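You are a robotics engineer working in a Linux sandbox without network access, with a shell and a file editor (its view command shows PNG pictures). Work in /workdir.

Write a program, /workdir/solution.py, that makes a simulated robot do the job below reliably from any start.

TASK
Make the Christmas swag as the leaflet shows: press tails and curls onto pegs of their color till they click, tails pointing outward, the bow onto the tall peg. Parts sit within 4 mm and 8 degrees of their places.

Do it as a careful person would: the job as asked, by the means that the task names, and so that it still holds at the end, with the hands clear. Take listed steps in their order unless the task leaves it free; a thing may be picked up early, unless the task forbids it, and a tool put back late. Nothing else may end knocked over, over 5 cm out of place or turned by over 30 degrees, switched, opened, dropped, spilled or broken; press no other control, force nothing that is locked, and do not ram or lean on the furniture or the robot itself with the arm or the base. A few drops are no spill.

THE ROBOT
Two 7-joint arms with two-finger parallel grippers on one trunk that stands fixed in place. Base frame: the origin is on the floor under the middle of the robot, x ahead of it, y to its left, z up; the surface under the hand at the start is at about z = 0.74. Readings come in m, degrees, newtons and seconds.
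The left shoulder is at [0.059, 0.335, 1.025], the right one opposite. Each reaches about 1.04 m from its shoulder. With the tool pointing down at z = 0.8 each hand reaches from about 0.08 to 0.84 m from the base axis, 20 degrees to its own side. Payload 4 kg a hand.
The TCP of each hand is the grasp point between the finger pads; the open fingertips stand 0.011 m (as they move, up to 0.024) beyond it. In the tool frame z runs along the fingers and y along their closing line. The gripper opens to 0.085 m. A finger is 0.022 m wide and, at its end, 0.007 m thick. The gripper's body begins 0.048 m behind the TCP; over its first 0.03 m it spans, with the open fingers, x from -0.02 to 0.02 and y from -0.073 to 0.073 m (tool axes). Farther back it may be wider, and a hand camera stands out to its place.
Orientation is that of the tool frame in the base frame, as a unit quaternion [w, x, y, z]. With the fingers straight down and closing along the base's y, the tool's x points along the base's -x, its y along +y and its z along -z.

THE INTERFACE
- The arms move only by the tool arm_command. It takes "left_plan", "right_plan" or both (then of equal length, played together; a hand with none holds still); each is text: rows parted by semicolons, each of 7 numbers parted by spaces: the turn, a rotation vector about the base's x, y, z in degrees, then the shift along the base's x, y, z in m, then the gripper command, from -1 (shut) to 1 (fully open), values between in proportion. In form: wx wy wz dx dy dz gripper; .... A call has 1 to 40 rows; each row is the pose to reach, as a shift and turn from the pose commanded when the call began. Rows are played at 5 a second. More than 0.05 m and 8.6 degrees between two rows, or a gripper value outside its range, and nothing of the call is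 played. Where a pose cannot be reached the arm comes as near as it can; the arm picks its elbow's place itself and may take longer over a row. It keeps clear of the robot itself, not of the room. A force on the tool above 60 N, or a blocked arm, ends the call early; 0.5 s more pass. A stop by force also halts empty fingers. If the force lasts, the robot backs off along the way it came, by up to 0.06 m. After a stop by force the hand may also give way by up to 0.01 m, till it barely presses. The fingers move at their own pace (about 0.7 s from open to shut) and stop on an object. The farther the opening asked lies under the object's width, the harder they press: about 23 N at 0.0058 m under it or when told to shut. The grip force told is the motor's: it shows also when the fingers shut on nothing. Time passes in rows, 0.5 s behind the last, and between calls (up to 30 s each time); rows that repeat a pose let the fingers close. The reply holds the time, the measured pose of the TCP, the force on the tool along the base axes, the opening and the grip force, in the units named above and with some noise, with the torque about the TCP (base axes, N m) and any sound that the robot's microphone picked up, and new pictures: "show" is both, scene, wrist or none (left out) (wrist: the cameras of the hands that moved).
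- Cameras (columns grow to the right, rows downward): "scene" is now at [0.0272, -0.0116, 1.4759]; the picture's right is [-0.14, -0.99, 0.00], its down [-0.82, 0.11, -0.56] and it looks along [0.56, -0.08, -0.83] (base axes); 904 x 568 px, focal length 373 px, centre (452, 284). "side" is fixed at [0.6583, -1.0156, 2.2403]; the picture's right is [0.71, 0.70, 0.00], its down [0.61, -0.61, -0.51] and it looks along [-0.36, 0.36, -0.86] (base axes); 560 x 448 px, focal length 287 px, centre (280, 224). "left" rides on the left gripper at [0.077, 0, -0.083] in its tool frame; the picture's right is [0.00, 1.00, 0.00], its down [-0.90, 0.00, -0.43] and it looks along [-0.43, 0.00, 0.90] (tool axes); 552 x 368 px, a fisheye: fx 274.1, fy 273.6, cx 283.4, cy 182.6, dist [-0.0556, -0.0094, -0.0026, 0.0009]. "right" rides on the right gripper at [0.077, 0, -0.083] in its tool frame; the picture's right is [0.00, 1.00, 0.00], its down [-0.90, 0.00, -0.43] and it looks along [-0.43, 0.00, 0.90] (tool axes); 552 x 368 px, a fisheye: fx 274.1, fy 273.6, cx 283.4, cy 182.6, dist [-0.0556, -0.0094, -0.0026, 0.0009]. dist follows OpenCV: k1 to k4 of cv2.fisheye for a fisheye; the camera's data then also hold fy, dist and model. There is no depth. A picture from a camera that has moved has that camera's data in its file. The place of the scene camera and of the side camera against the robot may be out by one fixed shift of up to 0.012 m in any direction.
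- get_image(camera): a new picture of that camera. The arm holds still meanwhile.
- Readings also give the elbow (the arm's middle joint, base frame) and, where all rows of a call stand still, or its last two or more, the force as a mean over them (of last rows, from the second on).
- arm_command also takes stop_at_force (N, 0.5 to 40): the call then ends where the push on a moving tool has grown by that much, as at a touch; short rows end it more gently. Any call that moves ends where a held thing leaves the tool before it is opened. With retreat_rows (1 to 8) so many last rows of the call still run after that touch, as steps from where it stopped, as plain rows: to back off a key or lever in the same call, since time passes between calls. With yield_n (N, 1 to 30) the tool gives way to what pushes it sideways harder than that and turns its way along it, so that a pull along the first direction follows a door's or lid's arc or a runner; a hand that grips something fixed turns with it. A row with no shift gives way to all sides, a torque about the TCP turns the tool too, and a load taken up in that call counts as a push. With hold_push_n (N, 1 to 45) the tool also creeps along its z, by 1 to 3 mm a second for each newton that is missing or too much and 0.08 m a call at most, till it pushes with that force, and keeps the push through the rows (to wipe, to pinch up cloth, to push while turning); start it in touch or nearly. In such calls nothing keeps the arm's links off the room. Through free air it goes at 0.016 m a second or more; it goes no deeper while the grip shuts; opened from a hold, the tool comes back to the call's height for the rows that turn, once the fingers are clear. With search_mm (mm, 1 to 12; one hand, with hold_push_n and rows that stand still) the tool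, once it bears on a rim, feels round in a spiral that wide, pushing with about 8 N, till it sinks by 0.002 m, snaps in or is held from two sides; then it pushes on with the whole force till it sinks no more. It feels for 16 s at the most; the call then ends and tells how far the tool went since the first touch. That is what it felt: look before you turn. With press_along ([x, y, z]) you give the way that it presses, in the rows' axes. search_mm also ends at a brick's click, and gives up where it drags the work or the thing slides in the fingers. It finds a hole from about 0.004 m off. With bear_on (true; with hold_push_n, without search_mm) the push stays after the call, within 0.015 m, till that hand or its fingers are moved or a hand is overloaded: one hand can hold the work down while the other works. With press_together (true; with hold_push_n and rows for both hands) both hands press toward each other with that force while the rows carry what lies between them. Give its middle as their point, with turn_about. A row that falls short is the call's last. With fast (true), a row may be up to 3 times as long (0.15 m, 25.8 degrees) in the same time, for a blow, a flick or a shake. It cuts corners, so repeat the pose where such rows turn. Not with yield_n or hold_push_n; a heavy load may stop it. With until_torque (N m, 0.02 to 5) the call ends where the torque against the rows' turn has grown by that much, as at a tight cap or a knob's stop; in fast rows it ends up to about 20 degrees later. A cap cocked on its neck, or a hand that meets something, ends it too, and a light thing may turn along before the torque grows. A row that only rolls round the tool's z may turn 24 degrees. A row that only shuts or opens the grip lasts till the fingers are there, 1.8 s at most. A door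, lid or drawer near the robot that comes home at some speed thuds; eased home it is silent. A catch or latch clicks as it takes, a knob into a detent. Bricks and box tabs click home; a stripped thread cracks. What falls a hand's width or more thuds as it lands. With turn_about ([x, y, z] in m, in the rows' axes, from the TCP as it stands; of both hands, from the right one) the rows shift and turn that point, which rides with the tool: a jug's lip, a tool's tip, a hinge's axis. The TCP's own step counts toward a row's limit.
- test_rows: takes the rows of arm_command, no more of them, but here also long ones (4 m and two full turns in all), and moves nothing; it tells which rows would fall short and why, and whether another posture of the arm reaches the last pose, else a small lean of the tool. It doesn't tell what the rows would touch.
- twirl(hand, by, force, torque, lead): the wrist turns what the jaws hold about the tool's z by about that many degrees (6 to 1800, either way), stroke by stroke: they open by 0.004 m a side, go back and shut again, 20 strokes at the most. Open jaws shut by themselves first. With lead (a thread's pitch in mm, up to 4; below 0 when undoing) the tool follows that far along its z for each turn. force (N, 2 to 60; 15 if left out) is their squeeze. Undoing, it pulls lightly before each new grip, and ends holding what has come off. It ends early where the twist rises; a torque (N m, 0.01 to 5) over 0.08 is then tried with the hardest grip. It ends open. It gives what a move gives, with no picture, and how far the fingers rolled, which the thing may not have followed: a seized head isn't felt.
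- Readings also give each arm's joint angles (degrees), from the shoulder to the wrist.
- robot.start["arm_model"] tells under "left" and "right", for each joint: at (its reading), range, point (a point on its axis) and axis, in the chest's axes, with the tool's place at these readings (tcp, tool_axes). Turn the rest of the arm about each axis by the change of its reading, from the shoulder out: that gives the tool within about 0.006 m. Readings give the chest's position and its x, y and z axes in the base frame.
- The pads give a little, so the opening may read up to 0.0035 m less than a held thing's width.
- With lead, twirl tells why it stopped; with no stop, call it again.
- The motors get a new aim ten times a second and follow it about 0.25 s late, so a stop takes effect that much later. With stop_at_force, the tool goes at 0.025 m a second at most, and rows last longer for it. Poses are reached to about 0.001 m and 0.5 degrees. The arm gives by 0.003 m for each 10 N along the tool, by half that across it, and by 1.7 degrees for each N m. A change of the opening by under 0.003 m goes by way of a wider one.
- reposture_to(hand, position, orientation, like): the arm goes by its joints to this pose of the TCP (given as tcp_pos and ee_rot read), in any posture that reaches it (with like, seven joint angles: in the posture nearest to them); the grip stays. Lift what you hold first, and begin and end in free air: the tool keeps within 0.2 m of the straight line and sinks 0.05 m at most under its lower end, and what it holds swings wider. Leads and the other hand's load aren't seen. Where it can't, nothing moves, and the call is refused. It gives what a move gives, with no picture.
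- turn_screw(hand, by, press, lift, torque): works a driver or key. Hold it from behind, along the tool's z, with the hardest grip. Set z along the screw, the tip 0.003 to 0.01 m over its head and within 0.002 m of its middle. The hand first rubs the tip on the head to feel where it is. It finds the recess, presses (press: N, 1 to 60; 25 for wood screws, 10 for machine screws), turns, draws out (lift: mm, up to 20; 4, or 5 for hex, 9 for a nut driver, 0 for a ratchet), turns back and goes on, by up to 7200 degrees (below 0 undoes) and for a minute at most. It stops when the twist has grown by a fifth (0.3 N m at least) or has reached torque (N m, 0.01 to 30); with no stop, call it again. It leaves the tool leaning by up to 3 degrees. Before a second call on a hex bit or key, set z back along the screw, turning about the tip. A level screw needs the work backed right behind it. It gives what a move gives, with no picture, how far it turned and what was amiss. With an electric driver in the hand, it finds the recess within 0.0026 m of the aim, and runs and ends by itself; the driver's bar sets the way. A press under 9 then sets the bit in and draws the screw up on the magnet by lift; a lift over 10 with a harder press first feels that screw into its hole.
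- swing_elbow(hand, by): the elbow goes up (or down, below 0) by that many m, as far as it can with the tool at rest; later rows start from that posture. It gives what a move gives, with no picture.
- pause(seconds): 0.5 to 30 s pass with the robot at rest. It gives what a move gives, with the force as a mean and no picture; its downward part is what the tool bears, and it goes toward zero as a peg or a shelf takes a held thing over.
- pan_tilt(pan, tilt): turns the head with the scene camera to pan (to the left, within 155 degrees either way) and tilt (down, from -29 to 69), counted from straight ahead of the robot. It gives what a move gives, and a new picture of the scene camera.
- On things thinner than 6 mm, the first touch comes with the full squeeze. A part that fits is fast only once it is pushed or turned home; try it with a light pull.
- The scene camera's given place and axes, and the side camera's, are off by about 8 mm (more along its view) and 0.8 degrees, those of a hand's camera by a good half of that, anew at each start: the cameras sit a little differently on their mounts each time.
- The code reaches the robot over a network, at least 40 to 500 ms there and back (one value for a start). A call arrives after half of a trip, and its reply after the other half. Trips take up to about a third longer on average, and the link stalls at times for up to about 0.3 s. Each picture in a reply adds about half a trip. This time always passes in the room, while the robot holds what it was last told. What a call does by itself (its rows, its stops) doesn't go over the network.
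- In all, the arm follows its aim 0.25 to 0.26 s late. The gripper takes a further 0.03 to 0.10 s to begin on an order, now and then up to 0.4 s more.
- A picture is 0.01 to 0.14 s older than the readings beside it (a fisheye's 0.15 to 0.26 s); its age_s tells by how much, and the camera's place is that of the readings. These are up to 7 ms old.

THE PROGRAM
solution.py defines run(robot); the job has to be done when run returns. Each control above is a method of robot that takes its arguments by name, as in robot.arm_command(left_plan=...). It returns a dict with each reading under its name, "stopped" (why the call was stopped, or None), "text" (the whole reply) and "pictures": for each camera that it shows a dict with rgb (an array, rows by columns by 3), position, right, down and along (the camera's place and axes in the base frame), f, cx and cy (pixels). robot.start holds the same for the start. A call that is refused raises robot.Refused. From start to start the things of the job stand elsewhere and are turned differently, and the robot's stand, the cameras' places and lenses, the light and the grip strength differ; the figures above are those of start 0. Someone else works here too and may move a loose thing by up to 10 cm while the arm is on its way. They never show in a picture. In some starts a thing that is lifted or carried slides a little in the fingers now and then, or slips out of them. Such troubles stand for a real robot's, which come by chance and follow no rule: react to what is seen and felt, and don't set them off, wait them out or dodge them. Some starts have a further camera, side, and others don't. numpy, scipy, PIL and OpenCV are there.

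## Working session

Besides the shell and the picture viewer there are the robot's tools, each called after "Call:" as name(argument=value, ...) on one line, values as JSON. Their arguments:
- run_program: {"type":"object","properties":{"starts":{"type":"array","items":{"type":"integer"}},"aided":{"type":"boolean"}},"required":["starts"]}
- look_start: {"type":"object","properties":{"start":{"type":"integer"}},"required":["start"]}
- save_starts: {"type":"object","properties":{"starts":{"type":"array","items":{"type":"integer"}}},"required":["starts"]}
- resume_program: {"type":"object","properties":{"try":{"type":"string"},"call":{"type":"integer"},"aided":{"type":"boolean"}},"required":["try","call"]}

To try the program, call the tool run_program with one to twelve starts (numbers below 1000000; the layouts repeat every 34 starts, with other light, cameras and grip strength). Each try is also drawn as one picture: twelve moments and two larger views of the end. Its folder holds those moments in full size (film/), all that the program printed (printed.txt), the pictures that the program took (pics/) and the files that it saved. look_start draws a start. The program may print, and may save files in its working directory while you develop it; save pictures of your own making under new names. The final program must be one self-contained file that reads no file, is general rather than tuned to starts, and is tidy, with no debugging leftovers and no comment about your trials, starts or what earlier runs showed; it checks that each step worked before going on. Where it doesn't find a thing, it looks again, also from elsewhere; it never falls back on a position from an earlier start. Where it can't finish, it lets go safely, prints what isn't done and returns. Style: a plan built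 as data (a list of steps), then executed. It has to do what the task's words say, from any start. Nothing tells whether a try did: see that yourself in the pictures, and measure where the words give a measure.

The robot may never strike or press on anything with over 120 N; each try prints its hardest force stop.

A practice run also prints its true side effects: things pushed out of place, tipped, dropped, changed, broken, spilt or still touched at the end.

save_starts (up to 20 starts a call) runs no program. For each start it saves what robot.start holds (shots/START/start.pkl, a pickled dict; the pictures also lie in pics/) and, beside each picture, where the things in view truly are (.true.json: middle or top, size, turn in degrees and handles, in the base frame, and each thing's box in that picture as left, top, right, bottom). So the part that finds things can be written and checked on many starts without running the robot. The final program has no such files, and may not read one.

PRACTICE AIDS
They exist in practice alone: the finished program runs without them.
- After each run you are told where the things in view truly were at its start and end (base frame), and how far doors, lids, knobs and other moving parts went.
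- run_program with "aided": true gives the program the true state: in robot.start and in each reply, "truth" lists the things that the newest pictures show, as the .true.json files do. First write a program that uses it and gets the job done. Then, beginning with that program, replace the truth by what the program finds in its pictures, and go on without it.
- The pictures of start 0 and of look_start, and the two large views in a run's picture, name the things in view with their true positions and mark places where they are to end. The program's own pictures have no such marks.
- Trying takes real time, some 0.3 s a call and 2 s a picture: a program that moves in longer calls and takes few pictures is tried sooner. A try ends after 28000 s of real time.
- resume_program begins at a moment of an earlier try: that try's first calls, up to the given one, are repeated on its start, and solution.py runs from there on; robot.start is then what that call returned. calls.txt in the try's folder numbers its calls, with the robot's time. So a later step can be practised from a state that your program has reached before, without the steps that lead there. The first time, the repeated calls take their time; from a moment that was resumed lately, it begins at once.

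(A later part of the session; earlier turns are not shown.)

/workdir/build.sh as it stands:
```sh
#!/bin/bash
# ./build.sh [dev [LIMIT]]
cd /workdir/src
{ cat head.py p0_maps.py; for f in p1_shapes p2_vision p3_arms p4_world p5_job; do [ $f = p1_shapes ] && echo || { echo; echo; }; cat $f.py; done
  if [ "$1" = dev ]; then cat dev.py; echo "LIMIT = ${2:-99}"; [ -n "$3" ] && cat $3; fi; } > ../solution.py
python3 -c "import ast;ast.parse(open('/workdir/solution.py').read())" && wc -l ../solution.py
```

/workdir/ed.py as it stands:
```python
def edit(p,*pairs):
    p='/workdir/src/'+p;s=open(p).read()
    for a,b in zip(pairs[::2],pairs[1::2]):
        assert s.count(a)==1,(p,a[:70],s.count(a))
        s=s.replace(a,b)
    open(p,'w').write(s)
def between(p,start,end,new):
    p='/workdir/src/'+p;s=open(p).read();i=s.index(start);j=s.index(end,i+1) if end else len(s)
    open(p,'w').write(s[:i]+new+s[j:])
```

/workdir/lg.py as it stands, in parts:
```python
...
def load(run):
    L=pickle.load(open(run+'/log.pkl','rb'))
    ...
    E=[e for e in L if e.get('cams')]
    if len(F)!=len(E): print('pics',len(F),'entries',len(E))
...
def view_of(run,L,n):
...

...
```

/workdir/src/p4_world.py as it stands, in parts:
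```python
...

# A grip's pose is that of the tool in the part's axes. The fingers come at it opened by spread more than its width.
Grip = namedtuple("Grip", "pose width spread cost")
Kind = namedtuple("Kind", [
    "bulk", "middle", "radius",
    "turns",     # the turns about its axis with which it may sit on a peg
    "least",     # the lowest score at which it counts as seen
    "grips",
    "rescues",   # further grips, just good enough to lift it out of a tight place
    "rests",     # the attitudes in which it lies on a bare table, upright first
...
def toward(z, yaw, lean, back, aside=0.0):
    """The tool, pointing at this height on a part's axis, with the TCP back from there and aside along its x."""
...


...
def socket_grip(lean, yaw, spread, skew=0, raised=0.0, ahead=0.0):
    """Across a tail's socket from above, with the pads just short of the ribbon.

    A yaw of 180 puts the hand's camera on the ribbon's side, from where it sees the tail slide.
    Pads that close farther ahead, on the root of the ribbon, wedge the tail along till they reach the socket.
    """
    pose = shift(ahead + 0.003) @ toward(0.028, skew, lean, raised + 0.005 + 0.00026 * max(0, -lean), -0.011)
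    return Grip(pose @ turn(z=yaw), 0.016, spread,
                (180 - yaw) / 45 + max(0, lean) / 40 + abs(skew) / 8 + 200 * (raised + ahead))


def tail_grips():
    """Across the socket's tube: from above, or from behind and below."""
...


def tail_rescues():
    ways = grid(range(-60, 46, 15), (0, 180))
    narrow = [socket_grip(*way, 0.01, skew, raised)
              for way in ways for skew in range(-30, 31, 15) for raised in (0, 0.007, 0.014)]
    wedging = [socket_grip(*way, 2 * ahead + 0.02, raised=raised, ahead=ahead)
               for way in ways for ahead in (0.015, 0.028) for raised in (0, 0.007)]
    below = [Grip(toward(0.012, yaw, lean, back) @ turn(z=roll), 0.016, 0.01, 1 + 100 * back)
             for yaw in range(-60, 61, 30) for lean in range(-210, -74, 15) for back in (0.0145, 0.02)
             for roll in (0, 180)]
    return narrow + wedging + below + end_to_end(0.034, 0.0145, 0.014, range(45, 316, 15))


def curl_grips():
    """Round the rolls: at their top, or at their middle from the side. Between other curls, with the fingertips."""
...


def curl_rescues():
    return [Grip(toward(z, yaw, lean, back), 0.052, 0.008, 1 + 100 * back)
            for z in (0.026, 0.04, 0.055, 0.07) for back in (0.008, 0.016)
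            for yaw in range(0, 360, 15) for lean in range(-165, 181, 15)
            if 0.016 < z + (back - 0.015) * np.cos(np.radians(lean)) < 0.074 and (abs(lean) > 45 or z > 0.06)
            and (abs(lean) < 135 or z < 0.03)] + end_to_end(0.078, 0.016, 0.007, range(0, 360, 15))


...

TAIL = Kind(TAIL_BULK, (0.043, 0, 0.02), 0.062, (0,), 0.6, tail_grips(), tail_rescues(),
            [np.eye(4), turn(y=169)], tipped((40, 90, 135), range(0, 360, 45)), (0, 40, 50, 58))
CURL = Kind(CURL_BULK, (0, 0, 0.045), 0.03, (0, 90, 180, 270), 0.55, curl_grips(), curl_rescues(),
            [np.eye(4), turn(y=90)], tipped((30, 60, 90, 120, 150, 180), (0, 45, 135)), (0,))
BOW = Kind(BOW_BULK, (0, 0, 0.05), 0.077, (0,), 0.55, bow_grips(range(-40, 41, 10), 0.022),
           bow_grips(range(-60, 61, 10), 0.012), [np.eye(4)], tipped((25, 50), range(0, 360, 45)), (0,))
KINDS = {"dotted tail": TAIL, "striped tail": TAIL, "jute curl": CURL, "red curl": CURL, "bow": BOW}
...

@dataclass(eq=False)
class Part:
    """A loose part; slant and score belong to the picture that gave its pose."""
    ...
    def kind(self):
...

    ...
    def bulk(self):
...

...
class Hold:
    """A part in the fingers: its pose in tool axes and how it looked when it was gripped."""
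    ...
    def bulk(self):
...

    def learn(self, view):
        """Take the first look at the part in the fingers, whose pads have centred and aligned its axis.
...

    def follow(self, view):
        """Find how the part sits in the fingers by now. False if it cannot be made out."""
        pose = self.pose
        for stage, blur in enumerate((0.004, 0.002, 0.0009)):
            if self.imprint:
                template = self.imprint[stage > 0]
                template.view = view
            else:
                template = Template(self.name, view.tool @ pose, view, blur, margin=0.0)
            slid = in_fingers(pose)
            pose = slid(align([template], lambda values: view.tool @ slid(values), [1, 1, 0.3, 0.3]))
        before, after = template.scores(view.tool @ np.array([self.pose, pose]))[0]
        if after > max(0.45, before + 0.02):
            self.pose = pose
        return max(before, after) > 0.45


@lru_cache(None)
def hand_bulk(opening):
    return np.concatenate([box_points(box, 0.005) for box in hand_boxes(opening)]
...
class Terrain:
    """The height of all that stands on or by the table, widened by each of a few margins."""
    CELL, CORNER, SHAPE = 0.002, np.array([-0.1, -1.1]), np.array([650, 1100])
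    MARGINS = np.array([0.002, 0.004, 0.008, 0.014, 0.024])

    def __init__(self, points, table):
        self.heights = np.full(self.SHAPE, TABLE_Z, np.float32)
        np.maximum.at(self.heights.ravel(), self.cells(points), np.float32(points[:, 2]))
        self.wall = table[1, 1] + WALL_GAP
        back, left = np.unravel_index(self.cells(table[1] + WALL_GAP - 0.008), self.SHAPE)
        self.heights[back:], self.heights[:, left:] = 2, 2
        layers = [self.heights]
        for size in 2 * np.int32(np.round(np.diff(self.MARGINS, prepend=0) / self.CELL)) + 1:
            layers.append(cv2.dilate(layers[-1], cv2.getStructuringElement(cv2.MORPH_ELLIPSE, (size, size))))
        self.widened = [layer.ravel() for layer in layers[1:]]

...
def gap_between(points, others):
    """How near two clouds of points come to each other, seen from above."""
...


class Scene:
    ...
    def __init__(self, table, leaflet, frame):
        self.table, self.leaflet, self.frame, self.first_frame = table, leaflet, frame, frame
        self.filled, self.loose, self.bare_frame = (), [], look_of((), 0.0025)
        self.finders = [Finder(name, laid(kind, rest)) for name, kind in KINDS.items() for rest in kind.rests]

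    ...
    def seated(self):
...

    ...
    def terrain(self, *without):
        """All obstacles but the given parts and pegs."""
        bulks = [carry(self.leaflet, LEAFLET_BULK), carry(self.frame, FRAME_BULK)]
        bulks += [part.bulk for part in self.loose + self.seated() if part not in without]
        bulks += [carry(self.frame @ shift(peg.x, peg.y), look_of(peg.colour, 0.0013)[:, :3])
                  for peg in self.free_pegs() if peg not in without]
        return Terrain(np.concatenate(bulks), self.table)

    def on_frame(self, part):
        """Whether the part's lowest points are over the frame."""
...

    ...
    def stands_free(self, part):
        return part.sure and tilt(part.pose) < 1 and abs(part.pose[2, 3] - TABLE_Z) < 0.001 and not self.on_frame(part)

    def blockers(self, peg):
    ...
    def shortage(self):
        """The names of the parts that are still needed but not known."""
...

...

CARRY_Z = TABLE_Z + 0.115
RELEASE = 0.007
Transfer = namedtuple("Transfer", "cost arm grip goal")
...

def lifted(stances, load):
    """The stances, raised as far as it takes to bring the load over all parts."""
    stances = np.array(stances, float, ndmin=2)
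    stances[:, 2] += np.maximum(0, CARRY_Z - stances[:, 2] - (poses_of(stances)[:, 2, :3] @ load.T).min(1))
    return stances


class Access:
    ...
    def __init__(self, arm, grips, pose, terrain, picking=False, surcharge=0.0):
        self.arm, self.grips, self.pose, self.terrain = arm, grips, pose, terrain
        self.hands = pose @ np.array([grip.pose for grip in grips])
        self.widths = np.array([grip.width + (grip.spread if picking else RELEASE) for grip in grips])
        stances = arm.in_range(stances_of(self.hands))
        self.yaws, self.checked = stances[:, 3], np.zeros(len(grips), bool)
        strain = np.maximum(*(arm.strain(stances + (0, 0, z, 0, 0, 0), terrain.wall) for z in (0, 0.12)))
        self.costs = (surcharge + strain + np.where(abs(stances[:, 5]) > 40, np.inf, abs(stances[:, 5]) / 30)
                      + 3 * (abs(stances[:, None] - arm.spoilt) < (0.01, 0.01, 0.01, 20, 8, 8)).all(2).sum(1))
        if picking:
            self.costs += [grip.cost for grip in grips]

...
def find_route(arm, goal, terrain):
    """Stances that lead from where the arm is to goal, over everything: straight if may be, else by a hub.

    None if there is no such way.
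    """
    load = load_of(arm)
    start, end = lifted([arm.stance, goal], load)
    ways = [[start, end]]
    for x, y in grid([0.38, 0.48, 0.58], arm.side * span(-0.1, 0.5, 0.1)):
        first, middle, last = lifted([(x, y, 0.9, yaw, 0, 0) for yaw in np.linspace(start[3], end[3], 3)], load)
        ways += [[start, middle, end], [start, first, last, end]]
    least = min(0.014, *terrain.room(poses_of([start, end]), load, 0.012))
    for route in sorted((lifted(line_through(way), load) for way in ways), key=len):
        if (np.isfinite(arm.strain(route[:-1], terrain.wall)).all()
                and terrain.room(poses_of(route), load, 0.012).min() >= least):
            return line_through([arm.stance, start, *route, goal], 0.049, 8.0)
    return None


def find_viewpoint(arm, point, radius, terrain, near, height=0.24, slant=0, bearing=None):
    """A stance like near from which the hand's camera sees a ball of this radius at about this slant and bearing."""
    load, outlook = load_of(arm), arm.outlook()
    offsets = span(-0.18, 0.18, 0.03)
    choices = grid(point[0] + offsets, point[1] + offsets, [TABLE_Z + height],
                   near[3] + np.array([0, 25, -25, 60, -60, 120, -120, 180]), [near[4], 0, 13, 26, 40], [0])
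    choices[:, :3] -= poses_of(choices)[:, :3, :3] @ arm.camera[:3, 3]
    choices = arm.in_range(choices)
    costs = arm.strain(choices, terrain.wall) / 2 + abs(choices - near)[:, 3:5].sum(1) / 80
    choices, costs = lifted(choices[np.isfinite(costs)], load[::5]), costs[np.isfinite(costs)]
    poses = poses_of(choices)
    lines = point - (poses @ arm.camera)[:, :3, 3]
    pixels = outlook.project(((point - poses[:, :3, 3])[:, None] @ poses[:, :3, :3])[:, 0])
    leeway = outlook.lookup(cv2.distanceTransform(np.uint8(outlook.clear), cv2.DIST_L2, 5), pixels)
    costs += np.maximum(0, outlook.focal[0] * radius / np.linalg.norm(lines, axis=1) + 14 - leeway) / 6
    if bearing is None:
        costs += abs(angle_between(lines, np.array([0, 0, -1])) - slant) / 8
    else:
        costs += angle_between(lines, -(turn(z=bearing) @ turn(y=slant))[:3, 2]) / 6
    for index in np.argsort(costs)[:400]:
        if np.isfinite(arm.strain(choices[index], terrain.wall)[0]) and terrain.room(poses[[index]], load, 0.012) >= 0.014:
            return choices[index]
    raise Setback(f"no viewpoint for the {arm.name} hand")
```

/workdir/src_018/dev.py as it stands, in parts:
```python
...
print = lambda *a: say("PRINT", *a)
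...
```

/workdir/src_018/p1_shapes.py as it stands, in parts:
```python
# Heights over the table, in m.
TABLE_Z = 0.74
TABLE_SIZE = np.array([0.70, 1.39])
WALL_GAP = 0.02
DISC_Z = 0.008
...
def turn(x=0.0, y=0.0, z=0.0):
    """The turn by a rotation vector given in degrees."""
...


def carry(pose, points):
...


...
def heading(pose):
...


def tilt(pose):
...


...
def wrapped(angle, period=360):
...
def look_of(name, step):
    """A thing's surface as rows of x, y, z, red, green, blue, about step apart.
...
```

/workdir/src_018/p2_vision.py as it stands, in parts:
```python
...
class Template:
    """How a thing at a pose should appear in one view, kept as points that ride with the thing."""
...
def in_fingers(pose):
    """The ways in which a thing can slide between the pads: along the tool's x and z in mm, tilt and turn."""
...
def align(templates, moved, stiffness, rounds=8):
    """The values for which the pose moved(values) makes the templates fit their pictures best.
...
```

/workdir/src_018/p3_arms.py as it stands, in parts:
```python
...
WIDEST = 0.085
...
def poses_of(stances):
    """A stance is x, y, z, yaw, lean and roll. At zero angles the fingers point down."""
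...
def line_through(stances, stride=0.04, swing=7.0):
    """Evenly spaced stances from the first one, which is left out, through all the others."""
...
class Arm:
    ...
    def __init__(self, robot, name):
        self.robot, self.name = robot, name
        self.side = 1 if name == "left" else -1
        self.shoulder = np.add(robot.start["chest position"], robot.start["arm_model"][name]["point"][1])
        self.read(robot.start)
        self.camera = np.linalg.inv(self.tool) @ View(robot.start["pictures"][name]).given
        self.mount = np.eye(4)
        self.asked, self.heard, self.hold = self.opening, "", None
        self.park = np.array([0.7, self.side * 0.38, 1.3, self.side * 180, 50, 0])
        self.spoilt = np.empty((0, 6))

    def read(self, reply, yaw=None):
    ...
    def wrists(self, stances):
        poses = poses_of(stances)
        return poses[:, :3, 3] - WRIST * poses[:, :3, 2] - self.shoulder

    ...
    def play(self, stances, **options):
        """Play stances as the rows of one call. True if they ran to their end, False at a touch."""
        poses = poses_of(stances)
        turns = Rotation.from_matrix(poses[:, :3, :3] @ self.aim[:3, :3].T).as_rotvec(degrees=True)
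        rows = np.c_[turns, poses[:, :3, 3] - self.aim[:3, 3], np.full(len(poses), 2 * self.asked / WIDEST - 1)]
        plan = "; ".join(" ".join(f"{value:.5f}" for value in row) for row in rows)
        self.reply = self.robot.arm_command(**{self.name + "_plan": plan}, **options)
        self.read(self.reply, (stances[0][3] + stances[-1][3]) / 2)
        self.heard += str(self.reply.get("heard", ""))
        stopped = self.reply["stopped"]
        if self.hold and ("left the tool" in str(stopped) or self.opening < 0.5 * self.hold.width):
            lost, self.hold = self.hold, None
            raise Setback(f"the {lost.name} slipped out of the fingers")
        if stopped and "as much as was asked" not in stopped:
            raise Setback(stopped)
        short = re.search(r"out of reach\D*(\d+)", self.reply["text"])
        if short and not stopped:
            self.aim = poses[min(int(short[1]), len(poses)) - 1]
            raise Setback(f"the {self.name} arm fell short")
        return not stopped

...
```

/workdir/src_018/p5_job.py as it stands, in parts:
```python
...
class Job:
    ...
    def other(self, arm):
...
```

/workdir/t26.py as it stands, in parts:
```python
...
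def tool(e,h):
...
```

```bash
cd /workdir && cat t28.py t29.py t25.py t15.py s.py d.sh pv.py; ls runs | tail -15; nproc
```

```text
# dataset of holds: first view, later views, true pose in the tool at each
from lg import *
import inspect
def true_in_tool(e,st,name,P):
    own=(0.0425,0,0.017) if 'tail' in name else (0,0,0.039)
    me=[t for t in e['truth'] if name[:3] in t['name'][:3] and np.linalg.norm(np.array(t['centre'])-carry(P,own))<0.03]
    return me[0] if me else None
D=[]
for run in sorted(glob.glob('runs/01[58]_start*')):
    L=load(run);ks=[n for n in L if 'state' in L[n]];cur=None
    for n,nx in zip(ks,ks[1:]):
        st=L[n]['state'];h=st['hold']
        if not h and L[nx]['state']['hold'] and 'pick_up' in L[n]['tags']:
            h=L[nx]['state']['hold'];cur=dict(run=run,name=h[0],first=n,pose=h[1],width=h[2],views=[]);D.append(cur)
        elif not h or not cur: cur=None;continue
        P=st['tool']@h[1];t=true_in_tool(L[n],st,h[0],P);after=(L[nx]['state']['hold'] or h)[1]
        if t is None or tilt(st['tool']@cur['pose'])>12 or L[n]['tags'][-2]=='look_at': continue
        P0=st['tool']@cur['pose'];own=(0.0425,0,0.017) if 'tail' in h[0] else (0,0,0.039)
        cur['views'].append(dict(n=n,w=st['opening'],yaw=wrapped(t['yaw']-heading(P0),360 if 'tail' in h[0] else 90),tilt=t.get('tilt',0),tilt0=tilt(P0),d=st['tool'][:3,:3].T@(np.array(t['centre'])-carry(P0,own))*1000,est=wrapped(heading(st['tool']@after)-heading(P0)),etilt=tilt(st['tool']@after)))
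D=[d for d in D if len(d['views'])>1];pickle.dump(D,open('holds.pkl','wb'));print(len(D),Counter(d['name'] for d in D))
for d in D:
    v=d['views'];m=max(v[:4],key=lambda x:max(abs(x['yaw']),abs(x['est']),abs(x['tilt']-x['tilt0']),np.linalg.norm(x['d']),3000*abs(x['w']-v[0]['w'])))
    if max(abs(m['yaw']),abs(m['est']),abs(m['tilt']-m['tilt0']),np.linalg.norm(m['d']),4500*abs(m['w']-v[0]['w']))>3.9:
        print(d['run'][5:].replace('start',''),m['n'],d['name'][:3],'gy%.0f'%heading(d['pose']),'w %.1f>%.1f'%(v[0]['w']*1000,m['w']*1000),'yaw %.0f>%.0f est %.0f'%(v[0]['yaw'],m['yaw'],m['est']),'tilt %d est %.0f'%(m['tilt'],m['etilt']),(m['d']-v[0]['d']).round())
from lg import *
D=pickle.load(open('holds.pkl','rb'));Ls={}
ev=[]
for d in D:
    v=d['views'];k=[i for i,x in enumerate(v) if abs(x['yaw']-v[0]['yaw'])>3.5]
    if k: ev.append((d['name'][:3],k[0]))
print(sorted(ev))
for d in D:
    v=d['views'];k=[i for i,x in enumerate(v) if abs(x['yaw']-v[0]['yaw'])>5]
    if 'curl' not in d['name'] or not(k or d['first']%9==0): continue
    run=d['run']
    if run not in Ls: Ls={run:load(run)}
    L=Ls[run];x=v[k[0] if k else -1];h=Hold(d['name'],d['pose'].copy(),d['width']);v0=view_of(run,L,d['first'])[0];h.learn(v0);v1=view_of(run,L,x['n'])[0]
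    t=h.imprint[1];t.view=v1;angs=np.arange(-30,31,2);s=t.scores(v1.tool@np.array([h.pose@turn(z=a) for a in angs]))[0]
    m=[Template(d['name'],v1.tool@h.pose@turn(z=a),v1,0.0013,margin=0.0).scores((v1.tool@h.pose@turn(z=a))[None])[0][0] for a in angs]
    p0=h.pose.copy();t0=time.time();ok=h.follow(v1)
    print(run[5:].replace('start',''),x['n'],d['name'][:3],'true %.0f'%(x['yaw']-v[0]['yaw']),'| imprint %d %.2f (at 0 %.2f)'%(angs[s.argmax()],s.max(),s[15]),'| model %d %.2f'%(angs[np.argmax(m)],max(m)),'| follow %.0f'%heading(np.linalg.inv(p0)@h.pose),'%.2f'%t.scores((v1.tool@h.pose)[None])[0][0],ok)
# pecks in detail: believed socket against believed and true peg, at each touch
from lg import *
nm=sys.argv[1];run='runs/'+nm.replace('_','_start');L=load(run)
def tool(e,h):
    q=e[h+'_ee_rot'];T=shift(*e[h+'_tcp_pos']);T[:3,:3]=Rotation.from_quat([*q[1:],q[0]]).as_matrix();return T
for n0 in map(int,sys.argv[2:]):
    n=n0
    while 'press_on' in L[n]['tags']:
        e=L[n]
        if e['kw'].get('stop_at_force')==5 and L[n-1]['kw'].get('stop_at_force')==6:
            k=n
            while 'state' not in L[k] or not L[k]['state']['hold']: k-=1
            j=n
            while 'state' not in L[j]: j+=1
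            st=L[j]['state'] if L[j]['state']['hold'] else L[k]['state'];h=st['arm'];peg=PEGS[len(L[k]['state']['filled'])]
            seat=st['frame']@seat_of(peg);a,b=tool(L[n-1],h)@st['hold'][1],tool(e,h)@st['hold'][1]
            print(n,h[0],'above',((a-seat)[:3,3]*1000).round(1),'touch',((b-seat)[:3,3]*1000).round(1),'F',e[h+'_contact_force'],e.get('heard'),'seat',(seat[:2,3]*1000).round(1),'hold',(st['hold'][1][:3,3]*1000).round(1))
        n+=1
    print()
from ti import *
class R: pass
def job_at(name,n):
    run='runs/'+name.replace('_','_start');L=load(run);r=R();r.start=pickle.load(open('shots/%d/start.pkl'%(int(name.split('_')[1])%34),'rb'));job=Job(r)
    k=max(k for k,e in L.items() if k<=n and 'state' in e);job.scene=scene(run,L,k)
    for a in job.arms: a.read(L[n])
    return job,L,run
if __name__=='__main__':
  for nm,n in(('014_0',550),('014_2',429),('014_4',500)):
    job,L,run=job_at(nm,n);sc=job.scene;print([txt(p) for p in sc.loose],len(sc.filled))
    sc.filled=tuple(PEGS[:16])
    for a in job.seats(PEGS[16]):
        c0=np.isfinite(a.costs).sum();a.check(np.arange(len(a.grips)));ok=np.nonzero(np.isfinite(a.costs))[0]
        print(a.arm.name,c0,len(ok),[(stances_of(a.grips[i].pose)[0,3:5].round().tolist(),round(a.costs[i],1)) for i in ok[:6]])
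# compact story of a dev run: s.py 015_0 [from to]
import sys,re
name=sys.argv[1];a,b=(map(int,sys.argv[2:4]) if len(sys.argv)>3 else (0,99999))
out=[];keys=[]
for l in open('/workdir/runs/%s/dev.txt'%name.replace('_','_start')):
    m=re.match(r'\s*[\d.]+ #(\d+)\s+(.*)',l)
    if not m or not a<=int(m[1])<=b: continue
    t=m[2]
    if re.match(r'PRINT|frame (True|None)|held|STEP|set down|stock \d+ short \{\}|calib|table|scene|leaflet|room|LAYOUT|SETBACK.*slipped',t) or int(m[1])<8: continue
    t=re.sub(r'(-?\d\.\d{4})',lambda m:'%d'%round(float(m[1])*1000),t);t=re.sub(r' y(-?\d+)\.\d',r' y\1',t)
    t=re.sub(r"[\[\]'()]| 740| t0\b|arm_command stopped in row \d+|; the commanded.*one|tw \[.*?\]|\.0\b| s0",' ',t)
    t=re.sub(r'identify .*?\d\s+(?=[a-z]{3} ?\d|$)','id ',t);t=re.sub(r'\s+',' ',t).replace('choose ','').replace('SETBACK','SB').replace('touches ','x').replace('the ','')
    key=re.sub(r'[-\d. ]','',t)
    if 'None thud' in t: continue
    keys.append(key)
    if 'SNAP' not in t and keys[-12:].count(key)>2 and not re.match('[lr] ',t.strip()): out[-1]+='~';continue
    if 'SNAP' in t and re.match(r'#\d+ [lr] ',out[-1]) and 'STAGE' not in out[-1]: out.pop()
    out.append('#%s %s'%(m[1],t.strip()[:100]))
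print(' | '.join(out))
#!/bin/bash
# d.sh RUN_START from to
grep -v PRINT /workdir/runs/${1/_/_start}/dev.txt | awk -v a=$2 -v b=$3 '{n=substr($2,2)+0; if(n>=a&&n<=b)print}' | sed -E 's/^ *[0-9.]+ //; s/0.7400 //g; s/ +/ /g; s/[()'"'"',]//g' | cut -c1-${4:-130}
# pv.py RUN:n[,n..] ... -> montage of the pictures at or after those calls
from lg import *
ims=[];lab=[]
for a in sys.argv[1:]:
    run,ns=a.split(':');run='runs/'+run.replace('_','_start');L=load(run)
    for n in ns.split(','):
        n=int(n)
        step=1 if n>0 else -1;n=abs(n)
        while 'state' not in L[n]: n+=step
        v,sc,h=view_of(run,L,n);im=drawn(v,sc)
        for p in sc.loose+([Part(h.name,v.tool@h.pose)] if h else []):
            a_,b_,c_=np.int32(v.project(carry(p.pose,[(0,0,0),(0,0,0.03),(0.03,0,0.03)])));cv2.polylines(im,[np.array([a_,b_,c_])],False,(255,0,0),1)
        ims.append(im);lab.append(f"{run[-2:]} {n} {L[n]['tags'][1:3]}")
mont(ims,3,0.85,labels=lab)
017_start29
017_start30
017_start32
017_start5
017_start9
018_start0
018_start13
018_start17
018_start2
018_start21
018_start29
018_start30
018_start32
018_start5
018_start9
2
```

```bash
cd /workdir && ./build.sh && cat t26.py lg.py && timeout 500 python3 t26.py 2>&1 | tail -40
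```

```text
2092 ../solution.py
# offsets at which the parts snapped, and the yaw errors of seated curls
from lg import *
def tool(e,h):
    q=e[h+'_ee_rot'];T=shift(*e[h+'_tcp_pos']);T[:3,:3]=Rotation.from_quat([*q[1:],q[0]]).as_matrix();return T
for nm in sys.argv[1:]:
    run='runs/'+nm.replace('_','_start');L=pickle.load(open(run+'/log.pkl','rb'));out={'left':[],'right':[]};n=0
    for i,e in enumerate(L):
        if 'press_on' not in e['tags']: n=0;continue
        if e['kw'].get('stop_at_force')==6: n+=1
        if e.get('heard') and 'snap' in e['heard']:
            h='left' if 'left_plan' in e['kw'] else 'right';T=tool(e,h)
            out[h].append('.' if n==1 else '[b%.0f t%.0f]'%(np.degrees(np.arctan2(*PECKS[n-1][::-1])),np.degrees(np.arctan2(*(T[:3,:3].T@np.r_[PECKS[n-1],0])[1::-1]))) if n<8 else '[n%d]'%n)
    cal=[re.search(r'\[.*\]',l)[0] for l in open(run+'/dev.txt') if 'calibrated' in l]
    for h,c in zip(out,cal): print(nm,h[0],re.sub(r'\s+',' ',c),''.join(out[h]))
# helpers to replay logged pictures of dev runs
from t3 import *
import json,glob
def load(run):
    L=pickle.load(open(run+'/log.pkl','rb'))
    F=sorted((f for f in glob.glob(run+'/pics/*.png') if not os.path.basename(f).startswith('000')),key=lambda f:int(os.path.basename(f).split('_')[0]))
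    E=[e for e in L if e.get('cams')]
    if len(F)!=len(E): print('pics',len(F),'entries',len(E))
    for e,f in zip(E,F): e['file']=f
    return {e['n']:e for e in L}
def scene_of(st):
    sc=Scene.__new__(Scene);sc.table,sc.leaflet,sc.frame=st['table'],st['leaflet'],st['frame'].copy()
    sc.filled=tuple(Peg(*p) for p in st['filled']);sc.loose=[Part(*p) for p in st['loose']];return sc
def view_of(run,L,n):
    e=L[n];st=e['state'];c=st['arm'];p=dict(e['cams'][c]);p['rgb']=cv2.imread(e['file'])[...,::-1]
    v=View(p);v.tool=st['tool'];v.hidden=[carry(v.tool,box_points(b,0.01)) for b in hand_boxes(st["opening"])]
    hold=st['hold'] and Hold(*st['hold'][:3])

    return v.mounted(st['mount'],st['table']),scene_of(st),hold
def drawn(v,sc=None):
    im=np.clip(v.rgb*200,0,255).astype(np.uint8)[...,::-1].copy()
    e=cv2.morphologyEx(v.clear,cv2.MORPH_GRADIENT,np.ones((2,2)))>0;im[e]=(255,255,0)
    if sc:
        for peg in PEGS:
            cv2.circle(im,tuple(np.int32(v.project(carry(sc.frame,(peg.x,peg.y,DISC_Z))))),2,(255,0,255),-1)
    return im
```

```bash
cd /workdir && timeout 550 python3 t26.py 018_0 018_2 018_17 018_9 018_13 018_32 018_30 018_29 018_5 015_22 015_15 015_19 015_11 015_4 2>&1 | tail -40; python3 - <<'E'
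import pickle
D=pickle.load(open('holds.pkl','rb'))
ev=[]
for d in D:
    v=d['views'];k=[i for i,x in enumerate(v) if abs(x['yaw']-v[0]['yaw'])>3.5]
    if k: ev.append((d['name'][:3],k[0],len(v),round(v[k[0]]['yaw']-v[0]['yaw'])))
print(len(D),sorted(ev))
E
```

```text
018_0 l [-1.5 -5.8 3.3] [-0.41 -0.24 -0.13] .........
018_0 r [-2.7 -1.6 -5. ] [-0.08 -0.05 0.62] [b180 t-87].[b180 t-168].[b180 t-178].[b-120 t-148][b180 t-88][b120 t-118].
018_2 l [ 3.5 1.7 -2.5] [ 0.13 0.36 -0.11] .......[b120 t-29].
018_2 r [ 1.5 -2.6 6.8] [ 0.12 0.09 -0.04] [b0 t-103][b-60 t-142]....[b-120 t-163]...
018_17 l [-3.6 -2.1 -0.5] [-0.18 -0.02 -0.24] ........
018_17 r [ 2.1 -2.8 -3.9] [-0.36 -0.54 0.13] ....[b0 t2]......
018_9 l [-3.3 0.4 -1.8] [ 0.26 -0.27 -0.03] .....[b60 t-144][b60 t-139].
018_9 r [-0.1 -5.3 -1. ] [-0.02 0.25 -0.66] ...[b-120 t39].......
018_13 l [ 0.1 4.4 -7.7] [-0.1 0.41 0.17] .........
018_13 r [-1. 1.9 2.2] [-0.05 0.29 0.15] ........[b0 t6][b180 t-85]
018_32 l [-0.3 -1.1 0.7] [0.26 0.53 0.26] .........
018_32 r [ 0.3 2. -1.4] [-0.01 0.06 -0.27] ..........
018_30 l [-0.8 1.6 -3.3] [-0.2 0.25 0.57] [b120 t-132]...[b180 t-91]
018_30 r [ 3.7 1.9 -1.5] [-0.26 0.35 -0.2 ] .
018_29 l [ 1. -0.4 -10.2] [ 0.32 -0.01 -0.14] [b120 t-131].....
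018_29 r [1. 0.1 2.9] [ 0.33 0.05 -0.47] [b180 t170][b180 t-89][b180 t170]..[b180 t-179][b180 t-179][b180 t-164]
018_5 l [-0.2 1.8 -7. ] [0.05 0.36 0.56] ...[b120 t166].[b60 t-134].
018_5 r [ 4.7 -1.2 -0.4] [-0.17 -0.08 0.37] ...........
015_22 l [ 0.4 -1.1 -3.8] [-0.03 0.08 0.39] .........
015_22 r [ 3.4 2.7 -6.6] [-0.23 -0.19 0.2 ] [b-120 t35]......[b0 t13]..
015_15 l [ 3.4 -0.6 4.3] [-0.13 -0.23 -0.07] .........
015_15 r [ 0.1 2.6 -5.9] [0.35 0.59 0.38] ..........
015_19 l [-0.3 1.1 -4.1] [-0.08 -0.2 0.19] .........
015_19 r [-2.2 1.8 1.6] [ 0.46 -0.15 -0.05] ..........
015_11 l [ 1.7 -1. 4.6] [-0.74 -0.09 -0.33] ........
015_11 r [-0.8 1.7 5.4] [0.06 0.01 0.05] ...........
015_4 l [-1.2 1.1 -7.6] [-0.09 -0.42 0.26] ......[b60 t-149].
015_4 r [2.6 0.9 3.9] [-0.04 -0.16 0.42] ...........
315 [('dot', 1, 2, 13), ('dot', 2, 3, 4), ('jut', 1, 2, -9), ('jut', 1, 3, -18), ('jut', 1, 3, -10), ('jut', 1, 3, -7), ('jut', 1, 3, -6), ('jut', 1, 3, -6), ('jut', 1, 3, 8), ('jut', 1, 3, 13), ('jut', 2, 3, -9), ('jut', 2, 3, 12), ('red', 1, 3, -12), ('red', 1, 3, -11), ('red', 1, 3, -9), ('red', 1, 3, -7), ('red', 2, 3, -18), ('red', 2, 3, 12), ('str', 1, 3, -6), ('str', 1, 3, -4)]
```

```bash
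cd /workdir && cp -r src src_018b 2>/dev/null; python3 - <<'E'
from ed import *
edit('p3_arms.py',
"np.full(len(poses), 2 * self.asked / WIDEST - 1)]","np.full(len(poses), gripper)]",
"        poses = poses_of(stances)\n        turns =","        poses, gripper = poses_of(stances), min(2 * self.asked / WIDEST - 1, 1)\n        turns =",
"        self.spoilt = np.empty((0, 6))\n","        self.spoilt, self.bias = np.empty((0, 6)), np.array([0.0006, 0, 0])\n")

edit('p4_world.py',
'''# A grip's pose is that of the tool in the part's axes. The fingers come at it opened by spread more than its width.
Grip = namedtuple("Grip", "pose width spread cost")
Kind = namedtuple("Kind", [
    "bulk", "middle", "radius",
''','''# A grip's pose is that of the tool in the part's axes. The fingers come at it opened by spread more than its width;
# where the part tapers, they may close by so much less than that width.
Grip = namedtuple("Grip", "pose width spread cost taper", defaults=[0.0])
Kind = namedtuple("Kind", [
    "bulk", "middle", "radius",
''',
'''    "least",     # the lowest score at which it counts as seen
''','''    "least",     # the lowest score at which it counts as seen
    "plain",     # the score from which a single close look tells how it lies
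''',
'''    return Grip(pose @ turn(z=yaw), 0.016, spread,
                (180 - yaw) / 45 + max(0, lean) / 40 + abs(skew) / 8 + 200 * (raised + ahead))
''','''    cost = (180 - yaw) / 45 + np.interp(lean, [-40, -20, -10, 0, 40], [8, 1, 0, 0, 1]) + abs(skew) / 8
    return Grip(pose @ turn(z=yaw), 0.016, spread, cost + 200 * (raised + ahead))
''',
"for ahead in (0.015, 0.028)","for ahead in (0.015, 0.024)",
"Grip(toward(z, yaw, lean, back), 0.052, 0.008, 1 + 100 * back)","Grip(toward(z, yaw, lean, back), 0.052, 0.008, 1 + 100 * back, taper=0.016)",
"0.062, (0,), 0.6, tail_grips()","0.062, (0,), 0.6, 0.8, tail_grips()",
"(0, 90, 180, 270), 0.55, curl_grips()","(0, 90, 180, 270), 0.55, 0.75, curl_grips()",
"0.077, (0,), 0.55, bow_grips","0.077, (0,), 0.55, 0.82, bow_grips",
'''@dataclass(eq=False)
class Part:''','''def rests_of(kind, pose):
    """The attitudes in which a part at this pose can be laid down; a curl may lie on any of its sides."""
    spin = turn(z=np.degrees(np.arctan2(pose[2, 1], -pose[2, 0])) if kind is CURL else 0)
    return kind.rests[:1] + [rest @ spin for rest in kind.rests[1:]]


@dataclass(eq=False)
class Part:''',
"    def __init__(self, points, table):\n        self.heights =","    def __init__(self, points, table, level=CARRY_Z):\n        self.level = level\n        self.heights =",
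'''    """The height of all that stands on or by the table, widened by each of a few margins."""
''','''    """The height of all that stands on or by the table, widened by each of a few margins. Hands travel above level."""
''',
"CARRY_Z = TABLE_Z + 0.115\nRELEASE","RELEASE",
"        self.filled, self.loose, self.bare_frame = (), [], look_of((), 0.0025)\n",
"        self.filled, self.loose, self.lost_at, self.bare_frame = (), [], None, look_of((), 0.0025)\n",
'''        return Terrain(np.concatenate(bulks), self.table)

''','''        return Terrain(np.concatenate(bulks), self.table, self.level())

    def level(self):
        """The height that clears all parts, also a lost one that may have come to lie on top of those on the frame."""
        tops = [part.bulk[:, 2].max() for part in self.loose]
        if self.lost_at is not None:
            heap = max([TABLE_Z] + [part.bulk[:, 2].max() for part in self.seated()])
            tops += [heap + 2 * KINDS[name].radius ** 0.5 / 4.4 for name in self.shortage()]
        return max([CARRY_Z] + [top + 0.02 for top in tops])

''',
'''def lifted(stances, load):
    """The stances, raised as far as it takes to bring the load over all parts."""''','''def lifted(stances, load, level):
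    """The stances, raised as far as it takes to bring the load over this level."""''',
"np.maximum(0, CARRY_Z - stances[:, 2]","np.maximum(0, level - stances[:, 2]",
'''        strain = np.maximum(*(arm.strain(stances + (0, 0, z, 0, 0, 0), terrain.wall) for z in (0, 0.12)))
''','''        lift = terrain.level + 0.005 - carry(pose, (0, 0, 0.0))[2]
        strain = np.maximum(*(arm.strain(stances + (0, 0, z, 0, 0, 0), terrain.wall) for z in (0, lift)))
''',
'''    start, end = lifted([arm.stance, goal], load)''','''    start, end = lifted([arm.stance, goal], load, terrain.level)''',
'''        first, middle, last = lifted([(x, y, 0.9, yaw, 0, 0) for yaw in np.linspace(start[3], end[3], 3)], load)
''','''        hubs = [(x, y, 0.9, yaw, 0, 0) for yaw in np.linspace(start[3], end[3], 3)]
        first, middle, last = lifted(hubs, load, terrain.level)
''',
"(lifted(line_through(way), load) for way","(lifted(line_through(way), load, terrain.level) for way",
"lifted(choices[np.isfinite(costs)], load[::5]), costs","lifted(choices[np.isfinite(costs)], load[::5], terrain.level), costs",
)
edit('p4_world.py',
"            tops += [heap + 2 * KINDS[name].radius ** 0.5 / 4.4 for name in self.shortage()]\n",
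"            tops += [heap + KINDS[name].size for name in self.shortage()]\n",
'''    "bulk", "middle", "radius",
''','''    "bulk", "middle", "radius",
    "size",      # how high it may stand when it has fallen
''',
"0.062, (0,), 0.6,","0.062, 0.1, (0,), 0.6,",
"0.03, (0, 90, 180, 270),","0.03, 0.08, (0, 90, 180, 270),",
"0.077, (0,), 0.55,","0.077, 0.125, (0,), 0.55,",
"lift = terrain.level + 0.005 - carry(pose, (0, 0, 0.0))[2]","lift = terrain.level + 0.005 - pose[2, 3]",
'''        return part.sure and tilt(part.pose) < 1 and abs(part.pose[2, 3] - TABLE_Z) < 0.001 and not self.on_frame(part)
''','''        return (part.sure and tilt(part.pose) < 1 and abs(part.pose[2, 3] - TABLE_Z) < 0.001 and not self.on_frame(part)
                and all(gap_between(part.bulk[::9], other.bulk[::9]) > 0.002 for other in self.seated()))
''')
edit('p1_shapes.py',"TABLE_Z = 0.74\n","TABLE_Z = 0.74\nCARRY_Z = TABLE_Z + 0.115\n")
between('p4_world.py','    def follow(self, view):\n        """Find how the part sits','@lru_cache(None)\ndef hand_bulk','''    def template(self, view, pose, blur):
        if not self.imprint:
            return Template(self.name, view.tool @ pose, view, blur, margin=0.0)
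        template = self.imprint[blur < 0.003]
        template.view = view
        return template

    def refined(self, view, pose, blurs):
        """The pose near this one that fits the view best, with its score."""
        for blur in blurs:
            template, slid = self.template(view, pose, blur), in_fingers(pose)
            pose = slid(align([template], lambda values: view.tool @ slid(values), [1, 1, 0.3, 0.3]))
        return pose, template.scores(view.tool @ pose[None])[0][0]

    def follow(self, view):
        """Find how the part sits in the fingers by now. False if it cannot be made out."""
        turned = np.array([self.pose @ turn(z=angle) for angle in range(-30, 31, 2)])
        scores = self.template(view, self.pose, 0.0009).scores(view.tool @ turned)[0]
        pose, score = max(self.refined(view, self.pose, (0.004, 0.002, 0.0009)),
                          self.refined(view, turned[scores.argmax()], (0.0009,)), key=lambda fit: fit[1])
        if score > max(0.45, scores[len(turned) // 2] + 0.02):
            self.pose = pose
        return max(score, scores[len(turned) // 2]) > 0.45


''')
E
./build.sh; cat > t31.py <<'E'
# Hold.follow on the logged holds: error of the turn against the truth
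from lg import *
D=pickle.load(open('holds.pkl','rb'));Ls={};errs=[]
for d in D:
    v=d['views'];k=[i for i,x in enumerate(v) if abs(x['yaw']-v[0]['yaw'])>3.5]
    if not(k or d['first']%5==0): continue
    run=d['run']
    if run not in Ls: Ls={run:load(run)}
    L=Ls[run];h=Hold(d['name'],d['pose'].copy(),d['width']);v0=view_of(run,L,d['first'])[0];h.learn(v0);o=[];t0=time.time()
    for x in v[1:4]:
        v1=view_of(run,L,x['n'])[0];ok=h.follow(v1);est=wrapped(heading(v1.tool@h.pose)-heading(v1.tool@d['pose']))
        o.append('%.0f/%.0f%s'%(x['yaw'],est,'' if ok else '!'));errs.append((d['name'][:3],x['yaw']-est))
    if k or abs(errs[-1][1])>3: print(run[5:].replace('start',''),d['first'],d['name'][:3],'y0 %.0f'%v[0]['yaw'],o,'%.1fs'%(time.time()-t0))
for nm in ('dot','str','jut','red'): print(nm,np.percentile([abs(e) for n,e in errs if n==nm],[50,90,100]).round(1))
E
timeout 560 python3 t31.py
```

```text
2121 ../solution.py
pics 386 entries 385
015_15 291 jut y0 -0 ['13/13', '13/13'] 0.4s
015_15 389 red y0 -1 ['-10/-9', '-10/-9'] 0.4s
015_15 426 red y0 -1 ['-13/-11', '-12/-11'] 0.4s
015_19 175 str y0 1 ['-5/-5', '-4/-5'] 0.9s
015_19 319 jut y0 -1 ['-8/-8', '-9/-8'] 0.4s
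015_19 425 red y0 -0 ['-11/-9', '-10/-9'] 0.5s
015_22 390 jut y0 1 ['9/8', '8/8'] 0.4s
pics 355 entries 354
015_29 751 red y0 -1 ['0/-0', '11/11'] 0.4s
015_4 130 dot y0 0 ['0/-0', '4/4'] 0.7s
015_9 632 jut y0 1 ['1/0', '13/12'] 0.6s
015_9 754 red y0 -1 ['-8/-8', '-9/-8'] 0.4s
018_0 479 jut y0 -1 ['-19/-19', '-19/-19'] 0.4s
018_0 498 jut y0 -1 ['-7/-6', '-7/-6'] 0.4s
018_0 517 jut y0 -1 ['-8/-6', '-8/-6'] 0.4s
pics 414 entries 413
018_21 398 jut y0 -1 ['-1/-0', '-10/-9'] 0.4s
018_29 144 dot y0 1 ['14/14'] 0.4s
018_29 273 jut y0 -1 ['-10/-8'] 0.2s
018_30 372 str y0 -1 ['-5/-4', '-5/-4'] 0.7s
018_32 356 jut y0 -1 ['-11/-9', '-11/-9'] 0.4s
018_32 418 red y0 -1 ['-1/-0', '-19/-19'] 0.4s
dot [0.3 0.8 1. ]
str [0.7 1.2 1.7]
jut [0.6 1.4 2.3]
red [0.7 1.6 2.7]
```

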